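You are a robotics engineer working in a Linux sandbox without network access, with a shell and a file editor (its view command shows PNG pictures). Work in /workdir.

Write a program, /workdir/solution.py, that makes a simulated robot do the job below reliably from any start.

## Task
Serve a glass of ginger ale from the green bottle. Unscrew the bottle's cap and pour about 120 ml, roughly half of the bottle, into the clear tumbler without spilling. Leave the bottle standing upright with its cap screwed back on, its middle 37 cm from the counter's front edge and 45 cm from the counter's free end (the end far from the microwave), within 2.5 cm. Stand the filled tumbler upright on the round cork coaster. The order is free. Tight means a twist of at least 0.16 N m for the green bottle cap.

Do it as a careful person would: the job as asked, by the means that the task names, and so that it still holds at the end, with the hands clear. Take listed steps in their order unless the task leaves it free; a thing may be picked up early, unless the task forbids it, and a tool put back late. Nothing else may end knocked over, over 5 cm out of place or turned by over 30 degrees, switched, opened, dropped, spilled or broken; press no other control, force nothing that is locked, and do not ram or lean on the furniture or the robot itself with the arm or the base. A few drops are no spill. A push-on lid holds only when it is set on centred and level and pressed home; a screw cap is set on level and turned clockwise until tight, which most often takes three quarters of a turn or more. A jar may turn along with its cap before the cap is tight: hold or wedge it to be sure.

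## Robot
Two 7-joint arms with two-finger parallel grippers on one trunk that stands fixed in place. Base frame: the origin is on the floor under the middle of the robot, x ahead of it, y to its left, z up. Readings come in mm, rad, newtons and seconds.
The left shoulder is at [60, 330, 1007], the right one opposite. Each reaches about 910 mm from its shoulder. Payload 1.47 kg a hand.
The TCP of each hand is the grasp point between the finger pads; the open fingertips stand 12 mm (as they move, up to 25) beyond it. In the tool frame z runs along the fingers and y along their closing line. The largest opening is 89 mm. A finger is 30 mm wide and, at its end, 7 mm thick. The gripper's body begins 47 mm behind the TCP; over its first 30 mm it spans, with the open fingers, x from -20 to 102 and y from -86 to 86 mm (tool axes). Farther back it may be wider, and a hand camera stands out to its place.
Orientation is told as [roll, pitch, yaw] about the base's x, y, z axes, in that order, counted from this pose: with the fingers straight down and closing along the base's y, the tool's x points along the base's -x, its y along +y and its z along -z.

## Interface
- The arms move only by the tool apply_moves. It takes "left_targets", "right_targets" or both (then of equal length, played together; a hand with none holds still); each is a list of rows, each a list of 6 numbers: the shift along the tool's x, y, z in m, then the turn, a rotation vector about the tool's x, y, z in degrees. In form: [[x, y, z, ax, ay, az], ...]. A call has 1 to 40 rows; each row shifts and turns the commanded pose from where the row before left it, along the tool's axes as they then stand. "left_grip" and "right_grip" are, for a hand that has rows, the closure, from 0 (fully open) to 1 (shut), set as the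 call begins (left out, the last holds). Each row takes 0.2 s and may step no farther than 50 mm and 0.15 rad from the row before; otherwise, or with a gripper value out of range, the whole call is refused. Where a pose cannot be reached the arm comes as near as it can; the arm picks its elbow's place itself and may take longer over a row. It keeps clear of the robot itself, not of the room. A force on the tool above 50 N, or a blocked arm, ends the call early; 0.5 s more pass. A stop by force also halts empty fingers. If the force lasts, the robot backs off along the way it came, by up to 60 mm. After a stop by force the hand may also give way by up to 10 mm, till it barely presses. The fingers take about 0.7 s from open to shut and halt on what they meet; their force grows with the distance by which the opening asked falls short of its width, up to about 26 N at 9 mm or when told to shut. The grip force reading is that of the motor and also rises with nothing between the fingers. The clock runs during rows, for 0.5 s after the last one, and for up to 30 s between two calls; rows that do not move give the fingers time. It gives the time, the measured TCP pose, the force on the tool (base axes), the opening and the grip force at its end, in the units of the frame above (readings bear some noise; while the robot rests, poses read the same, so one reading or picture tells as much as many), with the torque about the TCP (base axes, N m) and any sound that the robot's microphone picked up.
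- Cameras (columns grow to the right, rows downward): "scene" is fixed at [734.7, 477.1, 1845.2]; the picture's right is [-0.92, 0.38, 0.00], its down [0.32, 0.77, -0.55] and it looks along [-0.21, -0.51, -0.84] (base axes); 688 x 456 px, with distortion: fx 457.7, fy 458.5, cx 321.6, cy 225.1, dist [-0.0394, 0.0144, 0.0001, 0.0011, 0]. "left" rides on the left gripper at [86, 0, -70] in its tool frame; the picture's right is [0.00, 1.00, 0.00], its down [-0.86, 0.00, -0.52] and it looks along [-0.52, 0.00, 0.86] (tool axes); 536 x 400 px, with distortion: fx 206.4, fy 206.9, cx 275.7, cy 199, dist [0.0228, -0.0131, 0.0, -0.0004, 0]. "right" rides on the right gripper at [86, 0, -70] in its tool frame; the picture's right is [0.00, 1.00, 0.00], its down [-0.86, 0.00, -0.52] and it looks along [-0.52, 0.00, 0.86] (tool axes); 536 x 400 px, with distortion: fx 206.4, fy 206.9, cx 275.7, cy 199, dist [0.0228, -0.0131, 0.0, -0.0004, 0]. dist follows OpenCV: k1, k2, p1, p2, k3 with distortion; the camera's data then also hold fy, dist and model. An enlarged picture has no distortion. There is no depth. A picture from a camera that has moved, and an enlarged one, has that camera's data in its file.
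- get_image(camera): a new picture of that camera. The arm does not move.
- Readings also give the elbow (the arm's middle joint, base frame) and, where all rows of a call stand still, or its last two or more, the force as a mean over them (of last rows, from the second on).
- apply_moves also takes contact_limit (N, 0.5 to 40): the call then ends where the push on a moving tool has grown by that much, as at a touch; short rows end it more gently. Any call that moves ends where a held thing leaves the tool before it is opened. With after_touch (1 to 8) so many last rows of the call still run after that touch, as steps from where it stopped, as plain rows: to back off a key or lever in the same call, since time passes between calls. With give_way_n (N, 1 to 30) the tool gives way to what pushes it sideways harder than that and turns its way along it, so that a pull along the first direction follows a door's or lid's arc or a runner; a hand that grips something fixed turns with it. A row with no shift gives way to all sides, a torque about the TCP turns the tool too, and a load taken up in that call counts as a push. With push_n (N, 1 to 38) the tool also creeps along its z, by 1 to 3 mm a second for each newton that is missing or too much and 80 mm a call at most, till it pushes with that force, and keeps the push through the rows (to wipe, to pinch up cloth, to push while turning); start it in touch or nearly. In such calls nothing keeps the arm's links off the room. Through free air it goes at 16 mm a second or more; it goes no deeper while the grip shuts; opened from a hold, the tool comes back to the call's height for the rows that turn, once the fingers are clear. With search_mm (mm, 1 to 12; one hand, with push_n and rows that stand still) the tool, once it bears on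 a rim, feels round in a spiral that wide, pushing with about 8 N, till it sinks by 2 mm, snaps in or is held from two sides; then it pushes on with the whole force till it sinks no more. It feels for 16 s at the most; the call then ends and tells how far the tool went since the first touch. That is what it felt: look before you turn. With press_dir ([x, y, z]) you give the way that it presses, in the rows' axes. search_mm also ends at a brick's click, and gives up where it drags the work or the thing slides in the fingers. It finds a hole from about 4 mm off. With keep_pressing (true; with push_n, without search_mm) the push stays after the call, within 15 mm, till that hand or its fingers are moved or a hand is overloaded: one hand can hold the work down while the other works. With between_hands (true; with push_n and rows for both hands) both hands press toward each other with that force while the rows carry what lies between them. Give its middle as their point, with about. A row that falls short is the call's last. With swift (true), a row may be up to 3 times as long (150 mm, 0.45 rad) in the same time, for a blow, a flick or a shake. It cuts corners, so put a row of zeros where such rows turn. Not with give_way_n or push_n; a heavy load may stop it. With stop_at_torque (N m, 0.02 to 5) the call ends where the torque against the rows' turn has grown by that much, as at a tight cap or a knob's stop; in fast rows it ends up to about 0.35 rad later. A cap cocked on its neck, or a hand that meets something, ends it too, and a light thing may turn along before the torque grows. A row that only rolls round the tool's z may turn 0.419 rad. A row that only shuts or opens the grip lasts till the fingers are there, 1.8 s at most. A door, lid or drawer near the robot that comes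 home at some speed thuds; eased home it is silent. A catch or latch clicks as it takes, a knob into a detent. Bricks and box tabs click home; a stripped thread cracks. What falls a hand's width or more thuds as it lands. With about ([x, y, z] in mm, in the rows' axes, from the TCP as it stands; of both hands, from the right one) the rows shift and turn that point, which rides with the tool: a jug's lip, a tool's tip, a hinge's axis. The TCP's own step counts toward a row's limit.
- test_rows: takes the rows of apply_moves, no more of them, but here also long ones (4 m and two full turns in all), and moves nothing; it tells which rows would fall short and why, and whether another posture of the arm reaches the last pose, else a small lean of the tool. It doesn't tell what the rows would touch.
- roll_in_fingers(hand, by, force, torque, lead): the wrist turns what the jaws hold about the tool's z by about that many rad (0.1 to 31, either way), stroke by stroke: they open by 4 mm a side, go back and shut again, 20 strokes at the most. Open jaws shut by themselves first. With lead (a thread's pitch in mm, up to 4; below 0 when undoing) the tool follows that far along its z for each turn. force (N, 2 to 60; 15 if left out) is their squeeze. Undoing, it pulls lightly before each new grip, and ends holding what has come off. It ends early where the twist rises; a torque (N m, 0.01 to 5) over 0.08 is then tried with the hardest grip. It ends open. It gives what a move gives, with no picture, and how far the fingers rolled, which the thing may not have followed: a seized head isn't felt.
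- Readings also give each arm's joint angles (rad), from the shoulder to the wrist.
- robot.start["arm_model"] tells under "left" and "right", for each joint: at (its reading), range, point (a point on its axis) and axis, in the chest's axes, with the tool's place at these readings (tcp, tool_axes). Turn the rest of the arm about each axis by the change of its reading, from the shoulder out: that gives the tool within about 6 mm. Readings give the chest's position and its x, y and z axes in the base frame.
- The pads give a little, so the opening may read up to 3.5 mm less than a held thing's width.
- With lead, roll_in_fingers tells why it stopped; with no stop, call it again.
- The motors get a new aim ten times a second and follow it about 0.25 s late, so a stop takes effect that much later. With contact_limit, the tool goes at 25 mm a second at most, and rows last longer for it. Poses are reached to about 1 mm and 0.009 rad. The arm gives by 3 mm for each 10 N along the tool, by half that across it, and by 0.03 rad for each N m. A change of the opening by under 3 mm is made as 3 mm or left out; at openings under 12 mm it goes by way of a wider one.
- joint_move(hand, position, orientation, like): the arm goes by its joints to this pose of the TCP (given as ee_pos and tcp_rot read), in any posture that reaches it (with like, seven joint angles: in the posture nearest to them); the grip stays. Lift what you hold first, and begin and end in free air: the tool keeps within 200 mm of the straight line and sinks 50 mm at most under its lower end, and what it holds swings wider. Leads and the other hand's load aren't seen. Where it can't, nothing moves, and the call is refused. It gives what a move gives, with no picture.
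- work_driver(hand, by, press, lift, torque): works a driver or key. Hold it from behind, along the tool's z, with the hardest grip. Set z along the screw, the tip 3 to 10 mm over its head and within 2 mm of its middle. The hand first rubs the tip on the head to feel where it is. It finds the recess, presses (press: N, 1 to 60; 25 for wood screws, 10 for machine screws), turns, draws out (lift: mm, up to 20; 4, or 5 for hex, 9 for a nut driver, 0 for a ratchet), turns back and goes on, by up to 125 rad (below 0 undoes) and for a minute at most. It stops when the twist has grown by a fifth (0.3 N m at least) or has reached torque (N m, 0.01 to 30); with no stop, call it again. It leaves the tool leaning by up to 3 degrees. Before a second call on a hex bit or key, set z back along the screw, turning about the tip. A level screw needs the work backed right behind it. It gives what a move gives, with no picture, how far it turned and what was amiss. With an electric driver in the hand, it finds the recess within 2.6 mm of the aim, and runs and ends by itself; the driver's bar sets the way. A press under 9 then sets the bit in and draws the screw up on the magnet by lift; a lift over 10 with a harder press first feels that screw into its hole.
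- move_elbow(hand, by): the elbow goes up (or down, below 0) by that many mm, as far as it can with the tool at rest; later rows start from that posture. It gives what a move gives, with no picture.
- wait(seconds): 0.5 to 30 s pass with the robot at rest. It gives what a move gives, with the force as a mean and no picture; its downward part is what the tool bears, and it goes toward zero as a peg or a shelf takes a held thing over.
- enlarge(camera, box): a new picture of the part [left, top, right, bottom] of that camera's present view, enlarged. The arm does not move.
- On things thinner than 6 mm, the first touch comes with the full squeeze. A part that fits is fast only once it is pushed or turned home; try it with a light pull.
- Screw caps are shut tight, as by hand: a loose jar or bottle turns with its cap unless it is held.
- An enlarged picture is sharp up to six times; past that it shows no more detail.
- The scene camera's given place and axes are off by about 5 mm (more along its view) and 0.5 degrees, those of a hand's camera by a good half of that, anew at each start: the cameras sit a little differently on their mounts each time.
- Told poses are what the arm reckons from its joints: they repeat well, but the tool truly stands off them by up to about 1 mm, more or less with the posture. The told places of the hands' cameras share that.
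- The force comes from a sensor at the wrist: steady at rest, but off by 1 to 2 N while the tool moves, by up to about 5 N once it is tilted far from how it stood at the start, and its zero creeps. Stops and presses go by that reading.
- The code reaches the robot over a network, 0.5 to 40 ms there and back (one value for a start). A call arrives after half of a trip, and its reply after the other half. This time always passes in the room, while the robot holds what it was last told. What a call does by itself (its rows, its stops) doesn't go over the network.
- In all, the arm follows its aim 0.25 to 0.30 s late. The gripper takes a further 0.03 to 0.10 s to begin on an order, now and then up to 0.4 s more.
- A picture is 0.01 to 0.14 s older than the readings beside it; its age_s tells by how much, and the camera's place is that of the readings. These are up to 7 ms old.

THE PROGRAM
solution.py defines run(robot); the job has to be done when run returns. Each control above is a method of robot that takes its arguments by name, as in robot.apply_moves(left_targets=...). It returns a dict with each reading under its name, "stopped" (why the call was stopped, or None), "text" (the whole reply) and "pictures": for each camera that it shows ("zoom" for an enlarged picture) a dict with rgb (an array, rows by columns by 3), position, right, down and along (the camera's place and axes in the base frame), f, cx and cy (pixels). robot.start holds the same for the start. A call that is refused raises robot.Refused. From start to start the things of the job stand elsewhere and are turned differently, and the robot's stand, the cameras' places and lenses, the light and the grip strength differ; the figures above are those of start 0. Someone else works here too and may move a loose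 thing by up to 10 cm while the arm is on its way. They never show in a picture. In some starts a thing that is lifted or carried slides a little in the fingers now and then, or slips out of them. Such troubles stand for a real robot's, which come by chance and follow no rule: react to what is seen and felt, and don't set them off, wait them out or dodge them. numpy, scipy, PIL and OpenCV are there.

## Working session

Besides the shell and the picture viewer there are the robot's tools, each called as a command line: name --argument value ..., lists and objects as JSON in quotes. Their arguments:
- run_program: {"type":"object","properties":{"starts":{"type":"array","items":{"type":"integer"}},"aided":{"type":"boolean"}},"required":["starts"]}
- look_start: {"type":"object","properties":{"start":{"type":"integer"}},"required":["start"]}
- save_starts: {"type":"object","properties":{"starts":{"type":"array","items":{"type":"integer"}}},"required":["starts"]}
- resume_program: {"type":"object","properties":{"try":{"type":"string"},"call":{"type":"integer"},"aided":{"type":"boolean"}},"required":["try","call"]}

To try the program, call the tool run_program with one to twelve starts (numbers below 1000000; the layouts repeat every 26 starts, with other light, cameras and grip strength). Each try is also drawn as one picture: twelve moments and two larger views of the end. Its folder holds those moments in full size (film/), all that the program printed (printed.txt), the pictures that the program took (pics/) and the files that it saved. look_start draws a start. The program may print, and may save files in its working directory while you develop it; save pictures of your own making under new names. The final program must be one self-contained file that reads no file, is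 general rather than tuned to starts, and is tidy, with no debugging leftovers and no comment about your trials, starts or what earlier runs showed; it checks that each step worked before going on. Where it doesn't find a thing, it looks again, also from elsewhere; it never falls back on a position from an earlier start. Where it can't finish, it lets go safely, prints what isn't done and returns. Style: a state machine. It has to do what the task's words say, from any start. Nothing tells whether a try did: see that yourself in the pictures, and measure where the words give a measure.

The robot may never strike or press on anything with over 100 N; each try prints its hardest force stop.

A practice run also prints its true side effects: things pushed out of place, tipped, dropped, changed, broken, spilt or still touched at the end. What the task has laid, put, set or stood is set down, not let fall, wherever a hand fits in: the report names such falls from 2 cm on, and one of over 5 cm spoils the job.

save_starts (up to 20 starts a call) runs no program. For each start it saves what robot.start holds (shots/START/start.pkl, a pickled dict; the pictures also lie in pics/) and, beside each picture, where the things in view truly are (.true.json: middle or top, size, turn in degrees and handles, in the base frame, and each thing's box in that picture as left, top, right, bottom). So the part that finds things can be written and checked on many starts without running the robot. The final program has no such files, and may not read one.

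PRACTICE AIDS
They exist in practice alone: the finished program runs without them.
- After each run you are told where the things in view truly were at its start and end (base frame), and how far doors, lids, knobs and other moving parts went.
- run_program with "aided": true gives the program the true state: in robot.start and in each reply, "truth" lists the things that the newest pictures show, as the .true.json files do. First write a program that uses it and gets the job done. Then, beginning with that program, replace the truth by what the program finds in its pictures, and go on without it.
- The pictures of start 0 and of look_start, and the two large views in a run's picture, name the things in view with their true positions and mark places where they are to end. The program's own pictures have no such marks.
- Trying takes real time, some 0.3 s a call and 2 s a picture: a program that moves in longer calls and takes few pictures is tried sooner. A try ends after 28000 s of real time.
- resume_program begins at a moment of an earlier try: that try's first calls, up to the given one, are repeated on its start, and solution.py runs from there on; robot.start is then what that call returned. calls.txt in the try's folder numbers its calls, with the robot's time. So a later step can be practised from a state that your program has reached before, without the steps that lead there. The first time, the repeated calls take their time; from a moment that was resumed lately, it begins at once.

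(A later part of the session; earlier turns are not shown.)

```bash
cd /workdir/dev; cat src/c_plan.py
```

```text
# ---------------------------------------------------------------------------- planning

Grip = collections.namedtuple("Grip", "height pitch width cost")
Leg = collections.namedtuple("Leg", "place axes width without load", defaults=(OPENING, (), 0.0))

HOLDER, CAPPER = "right", "left"
BODY_GRIP = Grip(61.0, 5.0, 52.0, 0.0)
GRIPS = {"bottle": [BODY_GRIP] + [Grip(155.0, pitch, 30.0, 6.0) for pitch in (25.0, 45.0, 65.0)],
         "tumbler": [Grip(74.0, pitch, 78.5, abs(pitch - 50) / 30) for pitch in (30, 50, 70, 88)]}
SIZES = {"bottle": (BOTTLE_R, CAP_TOP), "tumbler": (TUMBLER_R, TUMBLER_H),
         "cap": (CAP_R + 2, 2 * CAP_R)}
CAP_GRIP_H, CAP_OPENING, CAP_LOOK_H = 165.0, 46.0, 210.0
CAP_CARRY_H, CAP_HOVER_H, CAP_LOW_H = 165.0, 50.0, 12.0
STANDOFF, LIFT, FREE_H, CLUTTER_H = 80.0, 26.0, 225.0, 190.0
WRIST_REACH = 635.0

# Where the loose cap's middle lies in the tool, with the fingers straight down and slanting;
# and the pitches at which it is picked up and laid down: unlike ones give it a quarter turn.
STRAIGHT_PINCH, SLANT_PINCH = (0.0, 0.0, CAP_GRIP_H - CAP_TOP + CAP_H / 2), (-9.0, 0.0, 23.2)
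CAP_PITCHES = ((90.0, 90.0), (30.0, 30.0), (30.0, 120.0), (120.0, 30.0))

# Postures to start from; mirrored poses of the two arms have the same joint angles.
SEEDS = np.array([[0.5, -0.05, -0.25, 1.45, 0.0, 1.74, 0.25],
                  [-0.4, 0.55, 0.1, 1.8, 1.65, 1.4, -2.35],
                  [-0.8, 0.75, 0.7, 1.7, 1.2, 1.4, -1.9],
                  [0.9, 0.55, -0.1, 1.8, -1.65, 1.4, 2.35]])

# The way of the bottle's lip: tilt, distance short of the tumbler's middle, height over its rim.
LIP_WAY = np.array([(0, 100, 83), (22, 64, 82), (45, 24, 62), (60, 19, 39), (80, 15, 23),
                    (95, 13, 17), (115, 11, 17)], float)


class Arm:
    """One arm's kinematics, for stacks of postures."""

    def __init__(self, model, chest_place, chest_axes):
        chest = np.array(chest_axes, float)
        self.zero = np.array(model["at"])
        self.low, self.high = np.array(model["range"]).T
        self.pivots = np.array(model["point"]) @ chest + chest_place
        self.hinges = unit(np.array(model["axis"]) @ chest)
        self.tcp = np.array(model["tcp"]) @ chest + chest_place
        self.axes = Rotation.from_matrix((np.array(model["tool_axes"]) @ chest).T).as_matrix()
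        self.shoulder = self.pivots[1]

    def forward(self, q):
        """The tool's place and axes, and each joint's pivot and hinge."""
        axes, shift = np.tile(np.eye(3), (len(q), 1, 1)), np.zeros((len(q), 3))
        pivots, hinges = [], []
        for angle, pivot, hinge in zip((q - self.zero).T, self.pivots, self.hinges):
            pivots.append(axes @ pivot + shift)
            hinges.append(axes @ hinge)
            axes = axes @ turn(angle[:, None] * hinge)
            shift = pivots[-1] - axes @ pivot
        return axes @ self.tcp + shift, axes @ self.axes, np.stack(pivots, 1), np.stack(hinges, 1)

    def solve(self, q, place, axes, rounds):
        """Postures that reach the poses with the least change, and by how many mm they miss."""
        for k in range(rounds + 1):
            tcp, tool, pivots, hinges = self.forward(q)
            error = np.hstack([(place - tcp) / 300, turn_of(axes @ tool.transpose(0, 2, 1))])
            if k == rounds:
                return q, 300 * norm(error)
            rates = np.concatenate([np.cross(hinges, tcp[:, None] - pivots) / 300, hinges], 2)
            gram = rates.transpose(0, 2, 1) @ rates + 5e-4 * np.eye(6)
            change = (rates @ np.linalg.solve(gram, error[..., None]))[..., 0]
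            change /= np.maximum(np.abs(change).max(1, keepdims=True) / 0.4, 1)
            q = np.clip(q + change, self.low, self.high)

    def balls(self, q):
        """Middles of the balls that hold the arm's links; their radii are BALL_RADII."""
        tcp, tool, pivots, hinges = self.forward(q)
        elbow, wrist = pivots[:, 3], pivots[:, 4]
        forearm = unit(hinges[:, 4] * ((wrist - elbow) * hinges[:, 4]).sum(1, keepdims=True))
        middles = [(self.shoulder + elbow) / 2, elbow, elbow - 80 * hinges[:, 3]]
        middles += [wrist - back * forearm - aside * hinges[:, 3]
                    for back, aside in ((285, 82), (215, 50), (215, 0), (145, 0), (75, 0))]
        middles += [wrist + aside * hinges[:, 5] for aside in (-55, 55)]
        middles += [tcp + tool @ point for point in ((0, 0, -255), (0, 0, -210), (0, 0, -165),
                                                     (0, 0, -110), (89, 0, -81), (0, 0, -35))]
        return np.stack(middles, 1)


BALL_RADII = np.array([60, 65, 55, 55, 50, 50, 48, 48, 48, 48, 45, 45, 45, 62, 30, 65], float)
WRIST, LINKS = 8, 13


@functools.lru_cache(maxsize=None)
def hand_points(width):
    return np.vstack([box_points(low, high, 45.0) for low, high in hand_boxes(width)])


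class World:
    """The counter, the clutter on it, and where the things of the job stand."""

    def __init__(self, corner, clutter, feet, cap_axis):
        self.corner, self.top, self.feet, self.cap_axis = corner, corner[2], feet, cap_axis
        self.goal = corner + (PLACE_FROM_FRONT, PLACE_FROM_END, 0)
        grid = plan_grid(SURVEY_LOW, SURVEY_HIGH, MAP_STEP, self.top)
        for foot in feet.values():
            clutter = clutter & (norm((grid - foot)[..., :2]) > 75)
        self.to_clutter = np.maximum(ndimage.distance_transform_edt(~clutter) * MAP_STEP - 22, 0)

    def inside(self, points):
        """How far inside the counter's front edge and free end."""
        return (points[..., :2] - self.corner[:2]).min(-1)

    def clearance(self, points, without=()):
        """Distance from points to the wall, the clutter and the things."""
        height = points[..., 2] - self.top
        cells = np.clip((points[..., :2] - SURVEY_LOW) / MAP_STEP + 0.5, 0,
                        np.array(self.to_clutter.shape) - 1).astype(int)
        gap = np.hypot(self.to_clutter[cells[..., 0], cells[..., 1]],
                       np.maximum(height - CLUTTER_H, 0))
        gap = np.minimum(gap, self.corner[0] + COUNTER_DEPTH - points[..., 0])
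        for name, (radius, tall) in SIZES.items():
            if name in self.feet and name not in without:
                away = points - self.feet[name]
                gap = np.minimum(gap, np.hypot(np.maximum(norm(away[..., :2]) - radius, 0),
                                               np.maximum(away[..., 2] - tall, 0)))
        return gap

    def above(self, points):
        """Distance from points to the counter."""
        return np.hypot(np.minimum(self.inside(points), 0), np.maximum(points[..., 2] - self.top, 0))

    def free_spots(self, name, low, high, step):
        """Spots of the bare counter where this thing could stand."""
        spots = plan_grid(low, high, step, self.top).reshape(-1, 3).astype(float)
        radius = SIZES[name][0]
        room = np.minimum(self.clearance(spots, (name,)), self.inside(spots))
        return spots[(room > radius + 45)
                     & (norm(spots - self.feet["coaster"]) > radius + COASTER_R + 15)]

    def supposing(self, **feet):
        """The world with things at other feet, or (None) gone."""
        other = copy.copy(self)
        other.feet = {name: foot for name, foot in {**self.feet, **feet}.items() if foot is not None}
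        return other


def strain(value, least, easy):
    """A cost that grows as value sinks from easy to least, and is endless below that."""
    return np.where(value < least, np.inf, np.maximum((easy - value) / (easy - least), 0) ** 2)


def posture_cost(arm, q, world, others, leg):
    """How awkward postures are: near a joint's end, the arm's full reach, or anything else."""
    tcp, tool, pivots, _ = arm.forward(q)
    balls = arm.balls(q)
    points = tcp[:, None] + hand_points(leg.width) @ tool.transpose(0, 2, 1)
    links = np.minimum(world.clearance(balls, leg.without), world.above(balls)) - BALL_RADII
    costs = [3 * strain(np.minimum(q - arm.low, arm.high - q).min(1), 0.1, 0.45),
             3 * strain(WRIST_REACH - norm(pivots[:, 4] - arm.shoulder), 0, 50),
             4 * strain(links[:, :WRIST].min(1), 15, 55),
             4 * strain(links[:, WRIST:LINKS].min(1), 6, 35),
             4 * strain(world.clearance(points, leg.without).min(1), 7, 45),
             strain(world.above(points).min(1), 6, 12),
             3 * strain((norm(balls[:, :, None] - others) - BALL_RADII
                         - BALL_RADII[:, None]).min((1, 2)), 5, 60),
             3 * strain((norm(balls[:, WRIST:, None] - balls[:, None, :2]) - BALL_RADII[WRIST:, None]
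                         - BALL_RADII[:2]).min((1, 2)), 10, 60),
             3 * strain(norm((balls[:, WRIST:] - arm.shoulder)[..., :2]).min(1), 150, 220)]
    if leg.load:
        under = tcp * (1, 1, 0) + world.top * UP
        costs += [4 * strain(world.clearance(under, leg.without) - leg.load, 0, 45),
                  4 * strain(world.inside(under), 10, leg.load + 45)]
    if leg.load and "tumbler" not in leg.without:
        costs.append(4.0 * (norm((tcp - world.feet["coaster"])[:, :2]) < COASTER_R + leg.load))
    return sum(costs)


def rehearse(arm, q, cost, legs, world, others):
    """Follows the legs from a stack of postures as the arm would.  Gives end postures and costs."""
    q, cost = q.copy(), cost + np.zeros(len(q))
    for leg in legs:
        live = np.flatnonzero(np.isfinite(cost))
        if not len(live):
            break
        place, axes, _, _ = arm.forward(q[live])
        shift = np.broadcast_to(leg.place, (len(q), 3))[live] - place
        swing = turn_of(np.broadcast_to(leg.axes, (len(q), 3, 3))[live] @ axes.transpose(0, 2, 1))
        count = int(max(norm(shift).max() / 35, norm(swing).max() / 0.2)) + 1
        worst = np.zeros(len(live))
        for share in np.linspace(0, 1, count + 1)[1:]:
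            k = np.flatnonzero(np.isfinite(worst))
            if not len(k):
                break
            moved, miss = arm.solve(q[live[k]], place[k] + share * shift[k],
                                    turn(share * swing[k]) @ axes[k], 2)
            jump = np.abs(moved - q[live[k]]).max(1)
            worst[k] = np.maximum(worst[k], posture_cost(arm, moved, world, others, leg)
                                  + strain(-miss, -3, -2) + 3 * strain(-jump, -0.6, -0.3))
            q[live[k]] = moved
        cost[live] += worst
    return q, cost


def enter(arm, seeds, leg, world, others):
    """Postures in which the arm stands at a leg's end, and their costs."""
    q, miss = arm.solve(seeds, leg.place, leg.axes, 18)
    return q, posture_cost(arm, q, world, others, leg) + strain(-miss, -2, -1)


def choices(**options):
    """Every combination of the options, as arrays of equal length."""
    picks = np.array(list(itertools.product(*(range(len(v)) for v in options.values()))))
    picks = picks.reshape(-1, len(options)).T
    return types.SimpleNamespace(**{name: np.asarray(values, float)[pick]
                                    for (name, values), pick in zip(options.items(), picks)})


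def reach_legs(world, name, foot, grip, yaw):
    """From free air down to the place before a thing, and on to the grip."""
    axes, grasp = aim(yaw, grip.pitch), foot + grip.height * UP
    ready = grasp - STANDOFF * axes[..., 2]
    entry = ready + np.maximum(world.top + FREE_H - ready[..., 2:], 0) * UP
    return [Leg(entry, axes), Leg(ready, axes), Leg(grasp, axes, OPENING, (name,))]


def carry_legs(name, grip, stops):
    """Lifted, past stops of (foot, yaw), and down at the last."""
    level = np.maximum(stops[0][0][..., 2:], stops[-1][0][..., 2:]) + LIFT
    places = [foot * (1, 1, 0) + level * UP for foot, _ in stops] + [stops[-1][0]]
    yaws = [yaw for _, yaw in stops] + [stops[-1][1]]
    legs = [Leg(place + grip.height * UP, aim(yaw, grip.pitch), grip.width, (name,), SIZES[name][0])
            for place, yaw in zip(places, yaws)]
    return [legs[0]._replace(load=0.0)] + legs[1:]


def with_dip(world, name, grip, legs):
    """The legs of a carried thing, with a dip just before they pass over the coaster.

    If it has slid low enough to catch on the coaster's edge, it touches the counter there.
    """
    shares = np.linspace(0, 1, 100)
    for k, (start, end) in enumerate(zip(legs, legs[1:]), 1):
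        way = start.place + shares[:, None] * (end.place - start.place)
        gaps = norm((way - world.feet["coaster"])[:, :2]) - COASTER_R - SIZES[name][0]
        if gaps[0] > 0 > gaps.min():
            near = np.argmax(gaps < 12)
            axes = turn(shares[near] * turn_of(end.axes @ start.axes.T)) @ start.axes
            high, low = Leg(way[near], axes), Leg(at(way[near], world.top + grip.height + 12), axes)
            return legs[:k] + [high, low, high] + legs[k:]
    return legs


def pour_leg(tumbler, yaw, tilt, slid=(0.0, 0.0)):
    """The holder's pose with the bottle tilted over the tumbler.

    slid is how far the mouth lies off its place in the upright grip: ahead, and up.
    """
    ahead = heading(yaw)
    toward = np.cross(ahead, UP)
    offset = slid[0] * ahead + (slid[1] + MOUTH_H - BODY_GRIP.height) * UP + MOUTH_R * toward
    short, over = (np.interp(tilt, LIP_WAY[:, 0], column) for column in LIP_WAY.T[1:])
    tip = turn(np.radians(tilt) * ahead)
    lip = tumbler - short * toward + (TUMBLER_H + over) * UP
    return Leg(lip - np.einsum("...ij,...j->...i", tip, offset), tip @ aim(yaw, BODY_GRIP.pitch),
               BODY_GRIP.width, ("bottle", "tumbler"))


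def pour_legs(tumbler, yaw):
    beside = pour_leg(tumbler, yaw, 0)._replace(without=("bottle",), load=BOTTLE_R)
    return [beside] + [pour_leg(tumbler, yaw, tilt) for tilt in (22, 45, 60, 80, 102)]


def holder_legs(world, foot, first, yaw=None):
    """The holder's way to the bottle, and on through a pour at this yaw if there is one."""
    legs = [leg._replace(without=("bottle",))
            for leg in reach_legs(world, "bottle", foot, BODY_GRIP, first)]
    if yaw is not None:
        legs += carry_legs("bottle", BODY_GRIP, [(foot, first)])[:1]
        legs += pour_legs(world.feet["tumbler"], yaw)
    return legs


def neck_leg(foot, height, yaw):
    return Leg(foot + height * UP, aim(yaw, 90.0), CAP_OPENING, ("bottle",))


def pinch_leg(foot, axis, yaw, pitch, over=0.0):
    """The pose that has the loose cap between the fingertips, or one so far over it."""
    axes, pinch = aim(yaw, pitch), STRAIGHT_PINCH if pitch == 90 else SLANT_PINCH
    return Leg(foot + cap_middle(axis) + np.multiply.outer(over, UP) - axes @ pinch, axes, CAP_OPENING)


class Planner:
    """Plans by rehearsing many ways at once.  The arm that does not work waits, parked."""

    def __init__(self, arms):
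        self.arms = arms
        self.parked = {hand: self.posture(hand, (350, 520, 1215), 30, 90) for hand in HANDS}
        self.others = {hand: arms[OTHER[hand]].balls(self.parked[OTHER[hand]][None])[0]
                       for hand in HANDS}

    def posture(self, hand, place, yaw, pitch):
        """A plain posture for a pose given for the left hand, and mirrored for the right."""
        place = np.multiply(place, (1, SIDE[hand], 1))
        return self.arms[hand].solve(SEEDS[:1], place, aim(SIDE[hand] * yaw, pitch), 40)[0][0]

    def swing_cost(self, world, hand, start, end, others=None):
        """The cost of going from one posture to another by the joints."""
        arm, share = self.arms[hand], np.linspace(0, 1, 25)[1:, None]
        q = start + share * (end - start)
        tcp = arm.forward(np.vstack([start, q]))[0]
        astray = norm(tcp[1:] - tcp[0] - share * (tcp[-1] - tcp[0])).max()
        sinks = min(tcp[0, 2], tcp[-1, 2]) - tcp[:, 2].min()
        cost = posture_cost(arm, q, world, self.others[hand] if others is None else others,
                            Leg(None, None)).max()
        return cost + strain(-astray, -190, -140) + strain(-sinks, -45, -25)

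    def pick(self, world, hand, postures, costs):
        """The cheapest way that the arm can swing into from where it is parked."""
        order = np.argsort(costs)[:12]
        totals = [costs[k] + self.swing_cost(world, hand, self.parked[hand], postures[k])
                  if np.isfinite(costs[k]) else np.inf for k in order]
        return order[np.argmin(totals)], min(totals)

    def transfer(self, world, name, target, grips):
        """The best way for one hand to stand a thing at the target, or None."""
        foot, best = world.feet[name], None
        aside = np.cross(UP, unit((target - foot) * (1, 1, 0) + (1e-6, 0, 0)))
        after = world.supposing(**{name: target})
        for bends in ([0.0], [-220.0, -150.0, -90.0, 90.0, 150.0, 220.0]):
            for grip, hand in itertools.product(grips, HANDS):
                if best and best.cost < grip.cost + 1:
                    continue
                arm, others = self.arms[hand], self.others[hand]
                slants = -SIDE[hand] * (np.arange(20, 120, 15) if grip is BODY_GRIP
                                        else np.arange(-60, 61, 30))
                c = choices(seed=SEEDS, first=slants, last=slants, bend=bends)
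                first = bearing(foot - arm.shoulder) + c.first
                last = bearing(target - arm.shoulder) + c.last
                via = (foot + target) / 2 + c.bend[:, None] * aside
                stops = [(foot, first), (via, (first + last) / 2), (target, last)]
                legs = reach_legs(world, name, foot, grip, first) + carry_legs(name, grip, stops)
                q, cost = enter(arm, c.seed, legs[0], world, others)
                end, cost = rehearse(arm, q, cost, legs[1:], world, others)
                entry, ready, _ = reach_legs(world, name, target, grip, last)
                _, cost = rehearse(arm, end, cost, [ready._replace(without=(name,)), entry],
                                   after, others)
                cost += grip.cost + np.abs(first - last) / 90 + np.abs(c.bend) / 100
                k, total = self.pick(world, hand, q, cost)
                if total < (best.cost if best else np.inf):
                    best = types.SimpleNamespace(hand=hand, grip=grip, first=first[k], last=last[k],
                                                 via=via[k], posture=q[k], cost=total)
            if best and best.cost < 12:
                break
        return best

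    def pourings(self, world, sites):
        """The yaws of the holder, and what pouring so would cost at each site of the tumbler."""
        arm, others, yaws = self.arms[HOLDER], self.others[HOLDER], np.arange(12.0, 135, 12)
        c = choices(seed=SEEDS[1:3], site=sites, yaw=yaws)
        legs = [leg._replace(without=("bottle", "tumbler")) for leg in pour_legs(c.site, c.yaw)]
        q, cost = enter(arm, c.seed, legs[0], world, others)
        cost = rehearse(arm, q, cost, legs[1:], world, others)[1]
        return yaws, cost.reshape(2, len(sites), len(yaws)).min(0)

    def serving(self, world, pouring=True):
        """Where the bottle is opened or shut, how it is held and how it is poured, or None."""
        holder, capper, others = self.arms[HOLDER], self.arms[CAPPER], self.others[HOLDER]
        world, yaws = world.supposing(cap=None), [75.0]
        if pouring:
            yaws, (cost,) = self.pourings(world, [world.feet["tumbler"]])
            yaws = [yaws[k] for k in np.argsort(cost)[:4] if np.isfinite(cost[k])]
        if not yaws:
            return None

        stations = np.vstack([world.feet["bottle"],
                              world.free_spots("bottle", (430, -240), (640, 330), 30)])
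        legs = [neck_leg(stations, h, bearing(stations - capper.shoulder))
                for h in (FREE_H + 10, CAP_GRIP_H)]
        capping, merit = rehearse(capper, np.tile(self.parked[CAPPER], (len(stations), 1)), 0.0,
                                  legs, world, self.others[CAPPER])
        near = pour_leg(world.feet["tumbler"], yaws[0], 0).place if pouring else stations[0]
        merit += norm(stations - near) / 100 + 3 * strain(world.inside(stations), 0, 150)
        merit[1:] += 8
        picks = [k for k in np.argsort(merit)[:30] if np.isfinite(merit[k])]
        if not picks:
            return None

        c = choices(seed=SEEDS[1:3], pick=picks, slant=np.arange(25, 105, 15), yaw=yaws)
        pick = c.pick.astype(int)
        foot = stations[pick]
        first = bearing(foot - holder.shoulder) + c.slant
        legs = holder_legs(world, foot, first, c.yaw if pouring else None)
        q, cost = enter(holder, c.seed, legs[0], world, others)
        held, cost = rehearse(holder, q, cost + merit[pick] + np.abs(first - c.yaw) / 60, legs[1:3],
                              world, others)
        apart = norm(holder.balls(held)[:, :, None] - capper.balls(capping[pick])[:, None, :LINKS])
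        cost += 3 * strain((apart - BALL_RADII[:, None] - BALL_RADII[:LINKS]).min((1, 2)), 20, 80)
        cost = rehearse(holder, held, cost, legs[3:], world, others)[1]
        k, total = self.pick(world, HOLDER, q, cost)
        if not np.isfinite(total):
            return None
        return types.SimpleNamespace(hand=HOLDER, grip=BODY_GRIP, station=foot[k], first=first[k],
                                     yaw=c.yaw[k] if pouring else None, posture=q[k], held=held[k],
                                     capping=capping[pick[k]], cost=total)

    def sites(self, world):
        """Places to fill the tumbler at, the best first."""
        free = world.free_spots("tumbler", (540, -20), (690, 260), 70)
        free = free[norm(free - world.feet["bottle"]) > 130]
        cost = self.pourings(world, free)[1].min(1) + norm(free - (580, 120, world.top)) / 100
        offers = [(world.feet["tumbler"], 0.5), (world.feet["coaster"] + COASTER_H * UP, 0.0)]
        rated = []
        for site, extra in offers + [(free[k], 3.0) for k in np.argsort(cost)[:2]]:
            serving = self.serving(world.supposing(tumbler=site))
            if serving:
                rated.append((serving.cost + extra, site))
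        return [site for _, site in sorted(rated, key=lambda pair: pair[0])]

    def cap_ways(self, world, serving, spots):
        """The likeliest ways for the cap from the neck to these spots: via, spot and merit.

        They keep off the holder and the counter's edge, and bend round the tumbler.
        """
        capper, foot = self.arms[CAPPER], serving.station
        over = pinch_leg(spots, UP, bearing(spots - capper.shoulder), 90.0, CAP_CARRY_H)
        cost = enter(capper, np.tile(serving.capping, (len(spots), 1)), over, world,
                     self.others[CAPPER])[1]
        c = choices(spot=spots, bend=(0, -60, 60, -110, 110))
        away = c.spot - foot
        via = foot + away / 2 + c.bend[:, None] * np.cross(UP, unit(away + 1e-6))
        path = np.vstack([np.linspace(foot, via, 8)[2:], np.linspace(via, c.spot, 8)])
        merit = (norm(away) / 50 + np.abs(c.bend) / 60 + 3 * strain(world.inside(path).min(0), 20, 140)
                 + np.minimum(3 * strain(norm(path - world.feet["tumbler"]).min(0), 55, 110), 12)
                 + strain((unit(path - foot + 1e-6) @ heading(serving.first)).min(0), -0.5, 0.2))
        picks = np.argsort(merit + np.repeat(cost, 5))[:100]
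        return via[picks], c.spot[picks], merit[picks]

    def resting(self, world, serving, spots=None):
        """The best spot for the cap to wait on while the holder has the bottle, or None."""
        holder, capper, foot = self.arms[HOLDER], self.arms[CAPPER], serving.station
        world = world.supposing(bottle=foot, cap=None)
        if spots is None:
            spots = world.free_spots("cap", foot[:2] - 315, foot[:2] + 360, 30)
        vias, spots, merit = self.cap_ways(world, serving, spots)
        c = choices(pick=range(len(spots)), slant=np.arange(-135, 136, 45), swing=(-90, 90))
        pick, ahead = c.pick.astype(int), bearing(foot - capper.shoulder)
        spot, yaw = spots[pick], ahead + c.slant
        way = [pinch_leg(under, UP, ahead + share * c.slant, 90.0, CAP_CARRY_H)
               for under, share in ((foot, 0), (vias[pick], 0.5), (spot, 1))]
        q, cost = rehearse(capper, np.tile(serving.capping, (len(pick), 1)), merit[pick], way[1:],
                           world.supposing(bottle=None), self.others[CAPPER])
        cost += (np.abs(c.slant) + np.abs(c.slant + c.swing)) / 200
        legs = [pinch_leg(spot, UP, turned, 90.0, CAP_LOW_H) for turned in (yaw, yaw + c.swing)]
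        cost = rehearse(capper, q, cost, legs, world, holder.balls(serving.held[None])[0])[1]
        legs = holder_legs(world, foot, serving.first, serving.yaw)
        order = np.argsort(cost)
        tries = order[np.sort(np.unique(spot[order], return_index=True, axis=0)[1])][:8]
        totals = [rehearse(holder, serving.posture[None], cost[k], legs, world.supposing(cap=spot[k]),
                           self.others[HOLDER])[1][0] for k in tries]
        if not np.isfinite(totals).any():
            return None
        k = tries[np.argmin(totals)]
        return types.SimpleNamespace(spot=spot[k], yaw=yaw[k], swing=c.swing[k], cost=min(totals),
                                     way=[Leg(leg.place[k], leg.axes[k]) for leg in way])

    def righting(self, world, target):
        """The best way for one hand to bring the cap nearer to lying top up at the target, or None.

        A cap on its side can be stood up where it lies in the open with its top to the shoulder.
        """
        foot, axis, best = world.feet["cap"], world.cap_axis, None
        world, lying = world.supposing(cap=None), abs(axis[2]) < 0.5
        yaws = bearing(axis) + np.arange(0, 360, 180 if lying else 30)
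        spots = np.vstack([target, world.free_spots("cap", (470, -200), (700, 450), 70)])
        for hand, (first, last) in itertools.product(HANDS, CAP_PITCHES[:None if lying else -1]):
            arm, others, c = self.arms[hand], self.others[hand], choices(seed=SEEDS, yaw=yaws)
            entry, near = (pinch_leg(foot, axis, c.yaw, first, over) for over in (FREE_H - 25, 15.0))
            start, cost = enter(arm, c.seed, entry, world, others)
            q, cost = rehearse(arm, start, cost, [near], world, others)
            picks = [k for k in np.argsort(cost)[:5] if np.isfinite(cost[k])]
            if not picks:
                continue
            d = choices(pick=picks, spot=spots, swing=np.arange(-135, 136, 45), over=(LIFT, 180.0))
            pick = d.pick.astype(int)
            yaw = c.yaw[pick]
            after = aim(yaw + d.swing, last) @ aim(yaw, first).transpose(0, 2, 1) @ axis
            in_way = 2 * strain(world.clearance(d.spot + 130 * after * (1, 1, 0)), -1, 120)
            cost = (cost[pick] + norm(d.spot - target) / 40 + d.over / 30 + np.abs(d.swing) / 90
                    + 3 * strain(world.inside(d.spot), 20, 140) + (30 + 4 * in_way) * (1 - after[:, 2])
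                    + 10 * (after * heading(bearing(d.spot - arm.shoulder))).sum(1))
            cost[(norm(d.spot - foot) < 40) & (after @ axis > 0.9)] = np.inf
            cost[np.argsort(cost)[250:]] = np.inf
            legs = [pinch_leg(foot, axis, yaw, first, d.over)]
            legs += [pinch_leg(d.spot, after, yaw + d.swing, last, over)
                     for over in (d.over, 15.0, FREE_H - 25)]
            k, total = self.pick(world, hand, start[pick],
                                 rehearse(arm, q[pick], cost, legs, world, others)[1])
            if total < (best.cost if best else np.inf):
                best = types.SimpleNamespace(hand=hand, posture=start[pick[k]], yaw=yaw[k], first=first,
                                             last=last, swing=d.swing[k], over=d.over[k],
                                             spot=d.spot[k], after=after[k], cost=total)
        return best
```

```bash
cd /workdir/dev; cat src/d_body.py src/d_gauge.py; sed -n 1,260p src/e_job.py
```

```text
# ---------------------------------------------------------------------------- the robot

STILL = [0.0] * 6


def opened(hand, width):
    """The option that sets a hand's opening as a move begins."""
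    return {hand + "_grip": float(1 - width / OPENING)}


class Body:
    """The robot's controls, in terms of poses in the base frame."""

    def __init__(self, robot):
        self.robot, self.now = robot, robot.start
        self.arms = {hand: Arm(self.now["arm_model"][hand], self.now["chest position"],
                               self.now["chest axes"]) for hand in HANDS}
        self.mounts = {camera: np.zeros(6) for camera in HANDS + ("scene",)}
        self.first_views = {camera: self.view(camera, self.now["pictures"][camera])
                            for camera in self.mounts}
        self.first_poses = {hand: self.pose(hand) for hand in HANDS}

    def call(self, control, **arguments):
        try:
            self.now = {**self.now, **getattr(self.robot, control)(**arguments)}
        except self.robot.Refused as refusal:
            raise Trouble(f"{control} was refused: {refusal}") from refusal
        return self.now

    def pose(self, hand):
        axes = Rotation.from_euler("xyz", self.now[hand + "_tcp_rot"]).as_matrix() @ FINGERS_DOWN
        return np.array(self.now[hand + "_ee_pos"], float), axes

    def posture(self, hand):
        return np.array(self.now[hand + "_joint angles"], float)

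    def width(self, hand):
        return self.now[hand + "_width"]

    def rows(self, hand, legs, step, swing):
        """The rows that take the tool past the ends of the legs."""
        (place, axes), rows = self.pose(hand), []
        for leg in legs:
            twist = turn_of(axes.T @ leg.axes)
            count = int(max(norm(leg.place - place) / step, norm(twist) / swing)) + 1
            for k in range(count):
                shift = (axes @ turn(twist * k / count)).T @ (leg.place - place) / count
                rows.append([*(shift / 1000).tolist(), *np.degrees(twist / count).tolist()])
            place, axes = leg.place, leg.axes
        return rows

    def play(self, hand, rows, **options):
        """Plays rows; tells why they were stopped, or None."""
        for k in range(0, len(rows), 40):
            if self.call("apply_moves", **{hand + "_targets": rows[k:k + 40]}, **options)["stopped"]:
                break
        return self.now["stopped"]

    def check_arrival(self, hand, leg):
        place, axes = self.pose(hand)
        if norm(place - leg.place) > 6 or norm(turn_of(axes.T @ leg.axes)) > 0.06:
            raise Trouble(f"the {hand} hand has not arrived")

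    def move(self, hand, legs, step=45.0, **options):
        """Moves the tool along the legs, and checks that it has arrived."""
        if self.play(hand, self.rows(hand, legs, step, 0.14), **options):
            raise Trouble(f"the {hand} hand was stopped on its way")
        self.check_arrival(hand, legs[-1])

    def move_both(self, legs):
        """Moves each hand along its leg, both at once."""
        rows = {hand: self.rows(hand, [leg], 48.0, 0.145) for hand, leg in legs.items()}
        count = max(map(len, rows.values()))
        self.call("apply_moves", **{hand + "_targets": (some + [STILL] * count)[:count]
                                    for hand, some in rows.items()})
        for hand, leg in legs.items():
            self.check_arrival(hand, leg)

    def shifted(self, hand, shift):
        place, axes = self.pose(hand)
        return Leg(place + shift, axes)

    def roll(self, hand, angle):
        """Rolls the tool about its own z."""
        count = int(abs(angle) / 0.41) + 1
        if self.play(hand, [[0.0] * 5 + [float(np.degrees(angle)) / count]] * count):
            raise Trouble(f"the {hand} hand was stopped as it rolled")

    def grip(self, hand, width):
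        self.play(hand, [STILL], **opened(hand, width))
        return self.width(hand)

    def go(self, hand, posture):
        """Takes the arm to a posture by its joints."""
        if np.abs(self.posture(hand) - posture).max() < 0.03:
            return
        (place,), (axes,), _, _ = self.arms[hand].forward(posture[None])
        with warnings.catch_warnings():
            warnings.simplefilter("ignore")
            angles = Rotation.from_matrix(axes @ FINGERS_DOWN).as_euler("xyz")
        self.call("joint_move", hand=hand, position=place.tolist(), orientation=angles.tolist(),
                  like=posture.tolist())
        if self.now["stopped"] or norm(self.pose(hand)[0] - place) > 10:
            raise Trouble(f"the {hand} arm has not reached its posture")

    def bears(self, hand):
        """The downward force on the resting tool."""
        return -self.call("wait", seconds=0.5)[hand + "_mean force"][2]

    def solids(self, camera):
        """Clouds of points on the parts of the robot that can hide things from a camera."""
        solids = []
        for hand in HANDS:
            place, axes = self.pose(hand)
            boxes = hand_boxes(self.width(hand))
            for low, high in boxes[:-1] if hand == camera else boxes:
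                points = box_points(np.minimum(low, high) - 1, np.maximum(low, high) + 1, 20.0)
                solids.append(place + points @ axes.T)
            if hand != camera:
                ball = unit(box_points((-1, -1, -1), (1, 1, 1), 0.9))
                middles = self.arms[hand].balls(self.posture(hand)[None])[0]
                solids += [middle + radius * ball
                           for middle, radius in zip(middles[:LINKS], BALL_RADII)]
        return solids

    def view(self, camera, picture):
        return View(camera, picture, self.mounts[camera], self.solids(camera))

    def look(self, camera):
        return self.view(camera, self.call("get_image", camera=camera)["pictures"][camera])

    def outlook(self, camera):
        """What a camera would take in now, without a new picture."""
        view = copy.copy(self.first_views[camera])
        if camera in HANDS:
            (old_place, old_axes), (place, axes) = self.first_poses[camera], self.pose(camera)
            view.told_place = place + axes @ old_axes.T @ (view.told_place - old_place)
            view.told_axes = axes @ old_axes.T @ view.told_axes
        view.mask(self.solids(camera))
        return view

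    def zoom(self, camera, points):
        """An enlarged picture of the part of a camera's view that holds the points."""
        view = self.outlook(camera)
        size = np.array(view.free.shape[::-1])
        pixels = view.project(points[view.rays(points)[:, 2] > 15])
        if not len(pixels):
            return self.look(camera)
        low, high = np.clip(pixels.min(0), 0, size), np.clip(pixels.max(0), 0, size)
        span = size * np.clip(((high - low) / size).max(), 1 / 6, 1)
        low = np.clip((low + high - span) / 2, 0, size - span)
        box = [int(v) for v in (*low, *(low + span))]
        return self.view(camera, self.call("enlarge", camera=camera, box=box)["pictures"]["zoom"])


# ---------------------------------------------------------------------------- the drink

# What the bottle holds (ml): standing, up to a level (mm); and at rest at a tilt (degrees).
FILLED = np.array([(91, 195), (105, 225), (110, 233), (120, 245), (130, 252), (149, 259)], float)
HOLDS = np.array([(45, 260), (56, 250), (64, 239), (68, 230), (72, 215), (76, 192), (80, 158),
                  (84, 120), (88, 82), (92, 47), (96, 19), (100, 5)], float)
DRAIN_S, ML_PER_N = 2.7, 100.0
EMPTY_N = {"bottle": 0.15, "tumbler": 2.6}

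# How much may stand over the lip: no more for a calm stream, no less for one that won't dribble.
MOST_HEAD_ML, LEAST_HEAD_ML = 55.0, 18.0


class Gauge:
    """Reckons how much has left the bottle, for each amount that it may have held at first.

    What stands over the lip drains off at a rate in step with it.  The portion is roughly half of
    the bottle; the level that was seen, and the weight lost while the bottle rests at a tilt,
    tell which amount to believe in.
    """

    def __init__(self):
        self.first = np.arange(130.0, 260.0)
        self.left = self.first.copy()
        self.prior = np.exp(-((self.first - 2 * PORTION_ML) / 55) ** 2)
        self.level = None
        self.rests = []
        self.clock, self.tilt = 0.0, 0.0

    def see(self, level):
        self.level = level
        if level is not None:
            self.prior *= 1 + 300 * np.exp(-((self.first - np.interp(level, *FILLED.T)) / 6) ** 2)

    def run(self, clock, tilt):
        """Lets the drink run till this time, while the bottle turns evenly to this tilt."""
        count = 20
        share = 1 - np.exp(-max(clock - self.clock, 0) / count / DRAIN_S)
        for angle in np.linspace(self.tilt, tilt, count):
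            self.left -= share * np.maximum(self.left - np.interp(angle, *HOLDS.T), 0)
        self.clock, self.tilt = max(clock, self.clock), tilt

    def turn(self, start, end, tilt):
        """Notes a move of the wrist; it changes the zero of the weighing."""
        self.run(start, self.tilt)
        self.run(end, tilt)
        self.rests.append([])

    def weigh(self, clock, newtons):
        self.run(clock, self.tilt)
        self.rests[-1].append(newtons * ML_PER_N - self.left)

    def mean(self, amounts):
        """What to expect of these amounts.  A rest with a stray reading in it counts for little."""
        fits = [np.exp(-0.5 * len(rest) * np.var(rest, 0) / 3.5 ** 2) + 0.05
                for rest in self.rests if rest]
        return np.average(amounts, weights=self.prior * np.prod(fits, 0))

    @property
    def poured(self):
        return self.mean(self.first - self.left)

    def weight(self, name):
        drink = self.poured if name == "tumbler" else self.mean(self.left)
        return EMPTY_N[name] + drink / ML_PER_N

    def next_tilt(self):
        left = self.mean(self.left)
        doubt = np.sqrt(self.mean((self.left - left) ** 2))
        head = min(MOST_HEAD_ML - doubt, PORTION_ML - self.poured + LEAST_HEAD_ML)
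        return np.interp(head - left, -HOLDS[:, 1], HOLDS[:, 0])

    def full_at(self):
        """The time at which the portion is out, if the tilt stays."""
        head = self.mean(np.maximum(self.left - np.interp(self.tilt, *HOLDS.T), 0))
        owed = max(PORTION_ML - self.poured, 0)
        return self.clock - DRAIN_S * np.log(1 - owed / head) if owed < head else np.inf


# ---------------------------------------------------------------------------- the job

THINGS = ("bottle", "coaster", "tumbler")
EXTENTS = {**SIZES, "coaster": (COASTER_R, COASTER_H)}
Hold = collections.namedtuple("Hold", "name grip tare")
CapWay = collections.namedtuple("CapWay", "hand legs spot axis")

# Where the left hand looks at the counter from (place, yaw, pitch); the right one mirrors it.
# After a setback these places are shifted, so that another look is a look from elsewhere.
LOOKOUTS = [((400, 260, 1220), -90, 90), ((480, 220, 1190), 0, 90), ((600, 240, 1180), 0, 48),
            ((590, 420, 1190), 10, 48)]
SHIFTS = np.array([(0, 0, 0), (-30, 50, -15), (25, -25, 30)])

CAP_STEP = 15.0
MOVED_MM, PLACED_MM = 15.0, 13.0
ROW_S, LAG_S = 0.2, 0.25
MOST_SETBACKS, MOST_STEPS = 14, 120


def hull(name, foot, reach):
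    """Points round the space that a thing takes up within reach of this foot."""
    radius, height = EXTENTS[name]
    ring = foot + circle(radius + reach, 16)
    return np.vstack([ring, ring + height * UP])


def worth(view, name, foot):
    """How good a view is for placing a thing: a far or a flat one magnifies the camera's errors."""
    ray = view.place - foot - (TUMBLER_H if name == "tumbler" else 0.0) * UP
    doubt = (2 + 0.006 * norm(ray)) / max(unit(ray)[2], 0.05)
    return view.shows(hull(name, foot, 0)) - doubt / 30


def sleeve(foot, radius, *heights):
    return foot + np.vstack([circle(radius, 8) + h * UP for h in heights])


class Job:
    """The state machine.  Each state is a method that returns the next state, or None at the end.

    survey -> decide -> transfer -> decide
                     -> prepare -> transfer or right_cap -> decide
                                -> hold -> uncap -> pour -> put_back -> recap -> decide
                     -> inspect -> the end
    A step that fails raises Trouble, which leads to recover and from there to decide.  Where no
    plan is found, the counter is surveyed again.
    """

    def __init__(self, robot):
        self.body = Body(robot)
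        self.planner = Planner(self.body.arms)
        self.gauge = Gauge()
        self.world = None
        self.lookout = 0            # at which of the lookouts the hands are, during a search
        self.held = {}              # the Hold of each hand that has the bottle or the tumbler
        self.cap = "on"             # "on" the neck, "held", "down", "missing", or "lost" for good
        self.cap_misses = 0
        self.cap_tight = True
        self.cap_way = None         # how the cap that is held gets onto the counter
        self.served = False
        self.slid = np.zeros(2)     # how far the bottle's mouth lies off its place in the holder
        self.site = None            # where the tumbler is to be filled
        self.errand = None          # name, target and way of the next thing to carry
        self.serving = None         # where the bottle is opened, and how it is poured
        self.resting = None         # where the cap waits meanwhile
        self.setbacks = 0

    def run(self):
        state, steps = self.survey, 0
        while state:
            steps += 1
            try:
                state = state()
            except Trouble as trouble:
                print(f"{state.__name__}: {trouble}")
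                self.setbacks += 1
                if state == self.give_up:
                    break
                state = {self.pour: self.put_back, self.decide: self.survey,
                         self.prepare: self.survey}.get(state, self.recover)
            if state and (self.setbacks > MOST_SETBACKS or steps > MOST_STEPS):
                state = self.give_up
        for line in self.left_undone():
            print("Not done:", line)

    def left_undone(self):
        if not self.served:
            yield f"the pour ({self.gauge.poured:.0f} ml are in the tumbler)"
        if not self.cap_tight:
            yield "the cap is not tight on the bottle"
        if not self.world or not self.in_place("bottle"):
            yield "the bottle is not at its place"
        if not self.world or not self.in_place("tumbler"):
            yield "the tumbler is not on the coaster"

    def home(self, name):
        """Where a thing is to end."""
        return self.world.goal if name == "bottle" else self.world.feet["coaster"] + COASTER_H * UP

    def in_place(self, name):
        return norm(self.world.feet[name] - self.home(name)) < PLACED_MM

    # ------------------------------------------------------------------------ looking

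    def past_bottle(self, view, name):
        """The view without what the bottle hides of another thing."""
        if name == "bottle" or not self.world:
            return view
        shape = lathed(np.vstack([BOTTLE_BODY, BOTTLE_CAP]) + (0, 5))
        for hand, (held, grip, _) in self.held.items():
            if held == "bottle":
                place, axes = self.body.pose(hand)
                return view.without(place + (shape - grip.height * UP) @ aim(0.0, grip.pitch) @ axes.T)
        return view.without(self.world.feet["bottle"] + shape)

    def find(self, name, views, low, high, z):
        views = [self.past_bottle(view, name) for view in views]
        return find_thing(name, views, low, high, z, self.cap == "on")

    def sight(self, name, camera, near, reach):
        """Where a thing stands, if an enlarged picture shows it within reach of near."""
        view = self.body.zoom(camera, hull(name, near, reach))
        foot, score = self.find(name, [view], near[:2] - reach, near[:2] + reach + 1, near[2])[0]
        if score >= 1 and name in ("tumbler", "cap") and self.world:
            z = self.world.top + COASTER_H * (norm((foot - self.world.feet["coaster"])[:2]) < 45)
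            if abs(z - foot[2]) > 1:
                foot, score = self.find(name, [view], foot[:2] - 20, foot[:2] + 20, z)[0]
        return foot if score >= 1 else None

    def cameras_on(self, name, near):
        """The cameras that have a thing's place in view, the best first."""
        rated = [(worth(self.past_bottle(self.body.outlook(camera), name), name, near), camera)
                 for camera in self.body.mounts]
        return [camera for rating, camera in sorted(rated, reverse=True) if rating > 0.2]

    def glance(self, name, camera):
        """Where a thing shows, or None.  It must not show far from where it was."""
        was = self.world.feet[name]
        for reach in (25, 120):
            foot = self.sight(name, camera, was, reach)
            if foot is not None and norm(foot - was) > MOVED_MM:
                self.world.feet[name] = foot
                raise Trouble(f"the {name} has moved by {norm(foot - was):.0f} mm")
            if foot is not None:
                return foot
        return None

    def refresh(self, name, camera):
        """Notes a thing's place anew if it shows, and gives it."""
        foot = self.glance(name, camera)
        if foot is not None:
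            self.world.feet[name] = foot
        return self.world.feet[name]

    def confirm(self, name, camera):
        """Finds a thing where it was, and notes its place anew."""
        foot = self.glance(name, camera)
        if foot is None:
            raise Trouble(f"the {name} does not show where it stood")
        self.world.feet[name] = foot
        return foot

    def look_round(self, name):
        """Makes sure, before a thing is carried, that the others have not been moved."""
        for other in THINGS:
            if other != name:
                for camera in self.cameras_on(other, self.world.feet[other])[:1]:
                    self.glance(other, camera)

    def find_again(self, name):
        """Looks for a thing near its last place, and then all over the counter."""
        for reach in (25, 120):
            for camera in self.cameras_on(name, self.world.feet[name])[:2]:
                foot = self.sight(name, camera, self.world.feet[name], reach)
                if foot is not None:
                    return foot
        return self.search(name, self.tour(), self.world.corner)

    def lookout_pose(self):
        place, yaw, pitch = LOOKOUTS[self.lookout]
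        return place + SHIFTS[self.setbacks % len(SHIFTS)], yaw, pitch

    def go_to_lookout(self, number):
        """Takes both hands from one lookout to another, by way of those between."""
        while self.lookout != number:
            self.lookout += 1 if number > self.lookout else -1
            place, yaw, pitch = self.lookout_pose()
            self.body.move_both({hand: Leg(place * (1, SIDE[hand], 1), aim(SIDE[hand] * yaw, pitch))
                                 for hand in HANDS})

    def tour(self):
        """Pictures of the counter from each lookout with each hand, in that order."""
        views, self.lookout = [], 0
        for hand in HANDS:
            self.rise(hand)
            self.body.go(hand, self.planner.posture(hand, *self.lookout_pose()))
        for number in range(len(LOOKOUTS)):
            self.go_to_lookout(number)
            views += [self.body.look(hand) for hand in HANDS]
        return views

    def search(self, name, views, corner):
        """Finds a thing anywhere on the counter, in views that begin with those of a tour.

        What does not show plainly in them is sought in enlarged pictures, from the best lookouts.
        """
        low = corner[:2] + 15
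        high = np.array([corner[0] + COUNTER_DEPTH - 20, 760.0 if name == "cap" else 620.0])
        found = self.find(name, views, low, high, corner[2])
        if name in ("bottle", "coaster") and found[0][1] >= 1:
            return found[0][0]
        patches = plan_grid(np.maximum(low, (0, -600)) + 100, high - (150, 0), 200, corner[2])
        guesses = [(foot, 25) for foot, _ in found]
        guesses += [(spot, 110) for spot in patches.reshape(-1, 3).astype(float)]
        for near, reach in guesses:
            ratings = [worth(view, name, near) for view in views[:2 * len(LOOKOUTS)]]
            for k in np.argsort(ratings)[:-3:-1]:
                self.go_to_lookout(k // 2)
                foot = self.sight(name, views[k].camera, near, reach)
                if foot is not None:
                    return foot
        raise Trouble(f"the {name} is not to be found")

    def find_cap(self):
        """Looks for the loose cap.  If it is not on the counter, it may be back on the neck."""
        feet = self.world.feet
        try:
            feet.setdefault("cap", feet["bottle"])
            feet["cap"], self.cap = self.find_again("cap"), "down"
        except Trouble as trouble:
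            print(trouble)
            del feet["cap"]
            self.cap_misses += 1
            self.cap = "on" if self.cap_misses < 2 else "lost"

    def examine_cap(self, hand):
        """Sees from near where and how the loose cap lies."""
        world, foot = self.world, self.confirm("cap", hand)
        view = self.body.zoom(hand, hull("cap", foot, 10))
        world.feet["cap"], world.cap_axis = cap_attitude(view, foot, world.cap_axis)

    def look_at_mouth(self):
        """Sees how the open bottle lies in the holder."""
        body = self.body
        view, (place, axes) = body.look(HOLDER), body.pose(HOLDER)
        upright = aim(0.0, BODY_GRIP.pitch) @ axes.T
        view.told_place = upright @ (view.told_place - place)
        view.told_axes = upright @ view.told_axes
        shift, score = neck_shift(view, -BODY_GRIP.height * UP)
        if score < 0.3 or abs(shift[0]) > 18 or abs(shift[2]) > 12:
            raise Trouble("the bottle has shifted in the fingers")
        self.slid = shift[::2]

    # ------------------------------------------------------------------------ handling

    def rise(self, hand):
        """Takes a hand up into free air."""
        top = self.world.top if self.world else COUNTER_HEIGHT
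```

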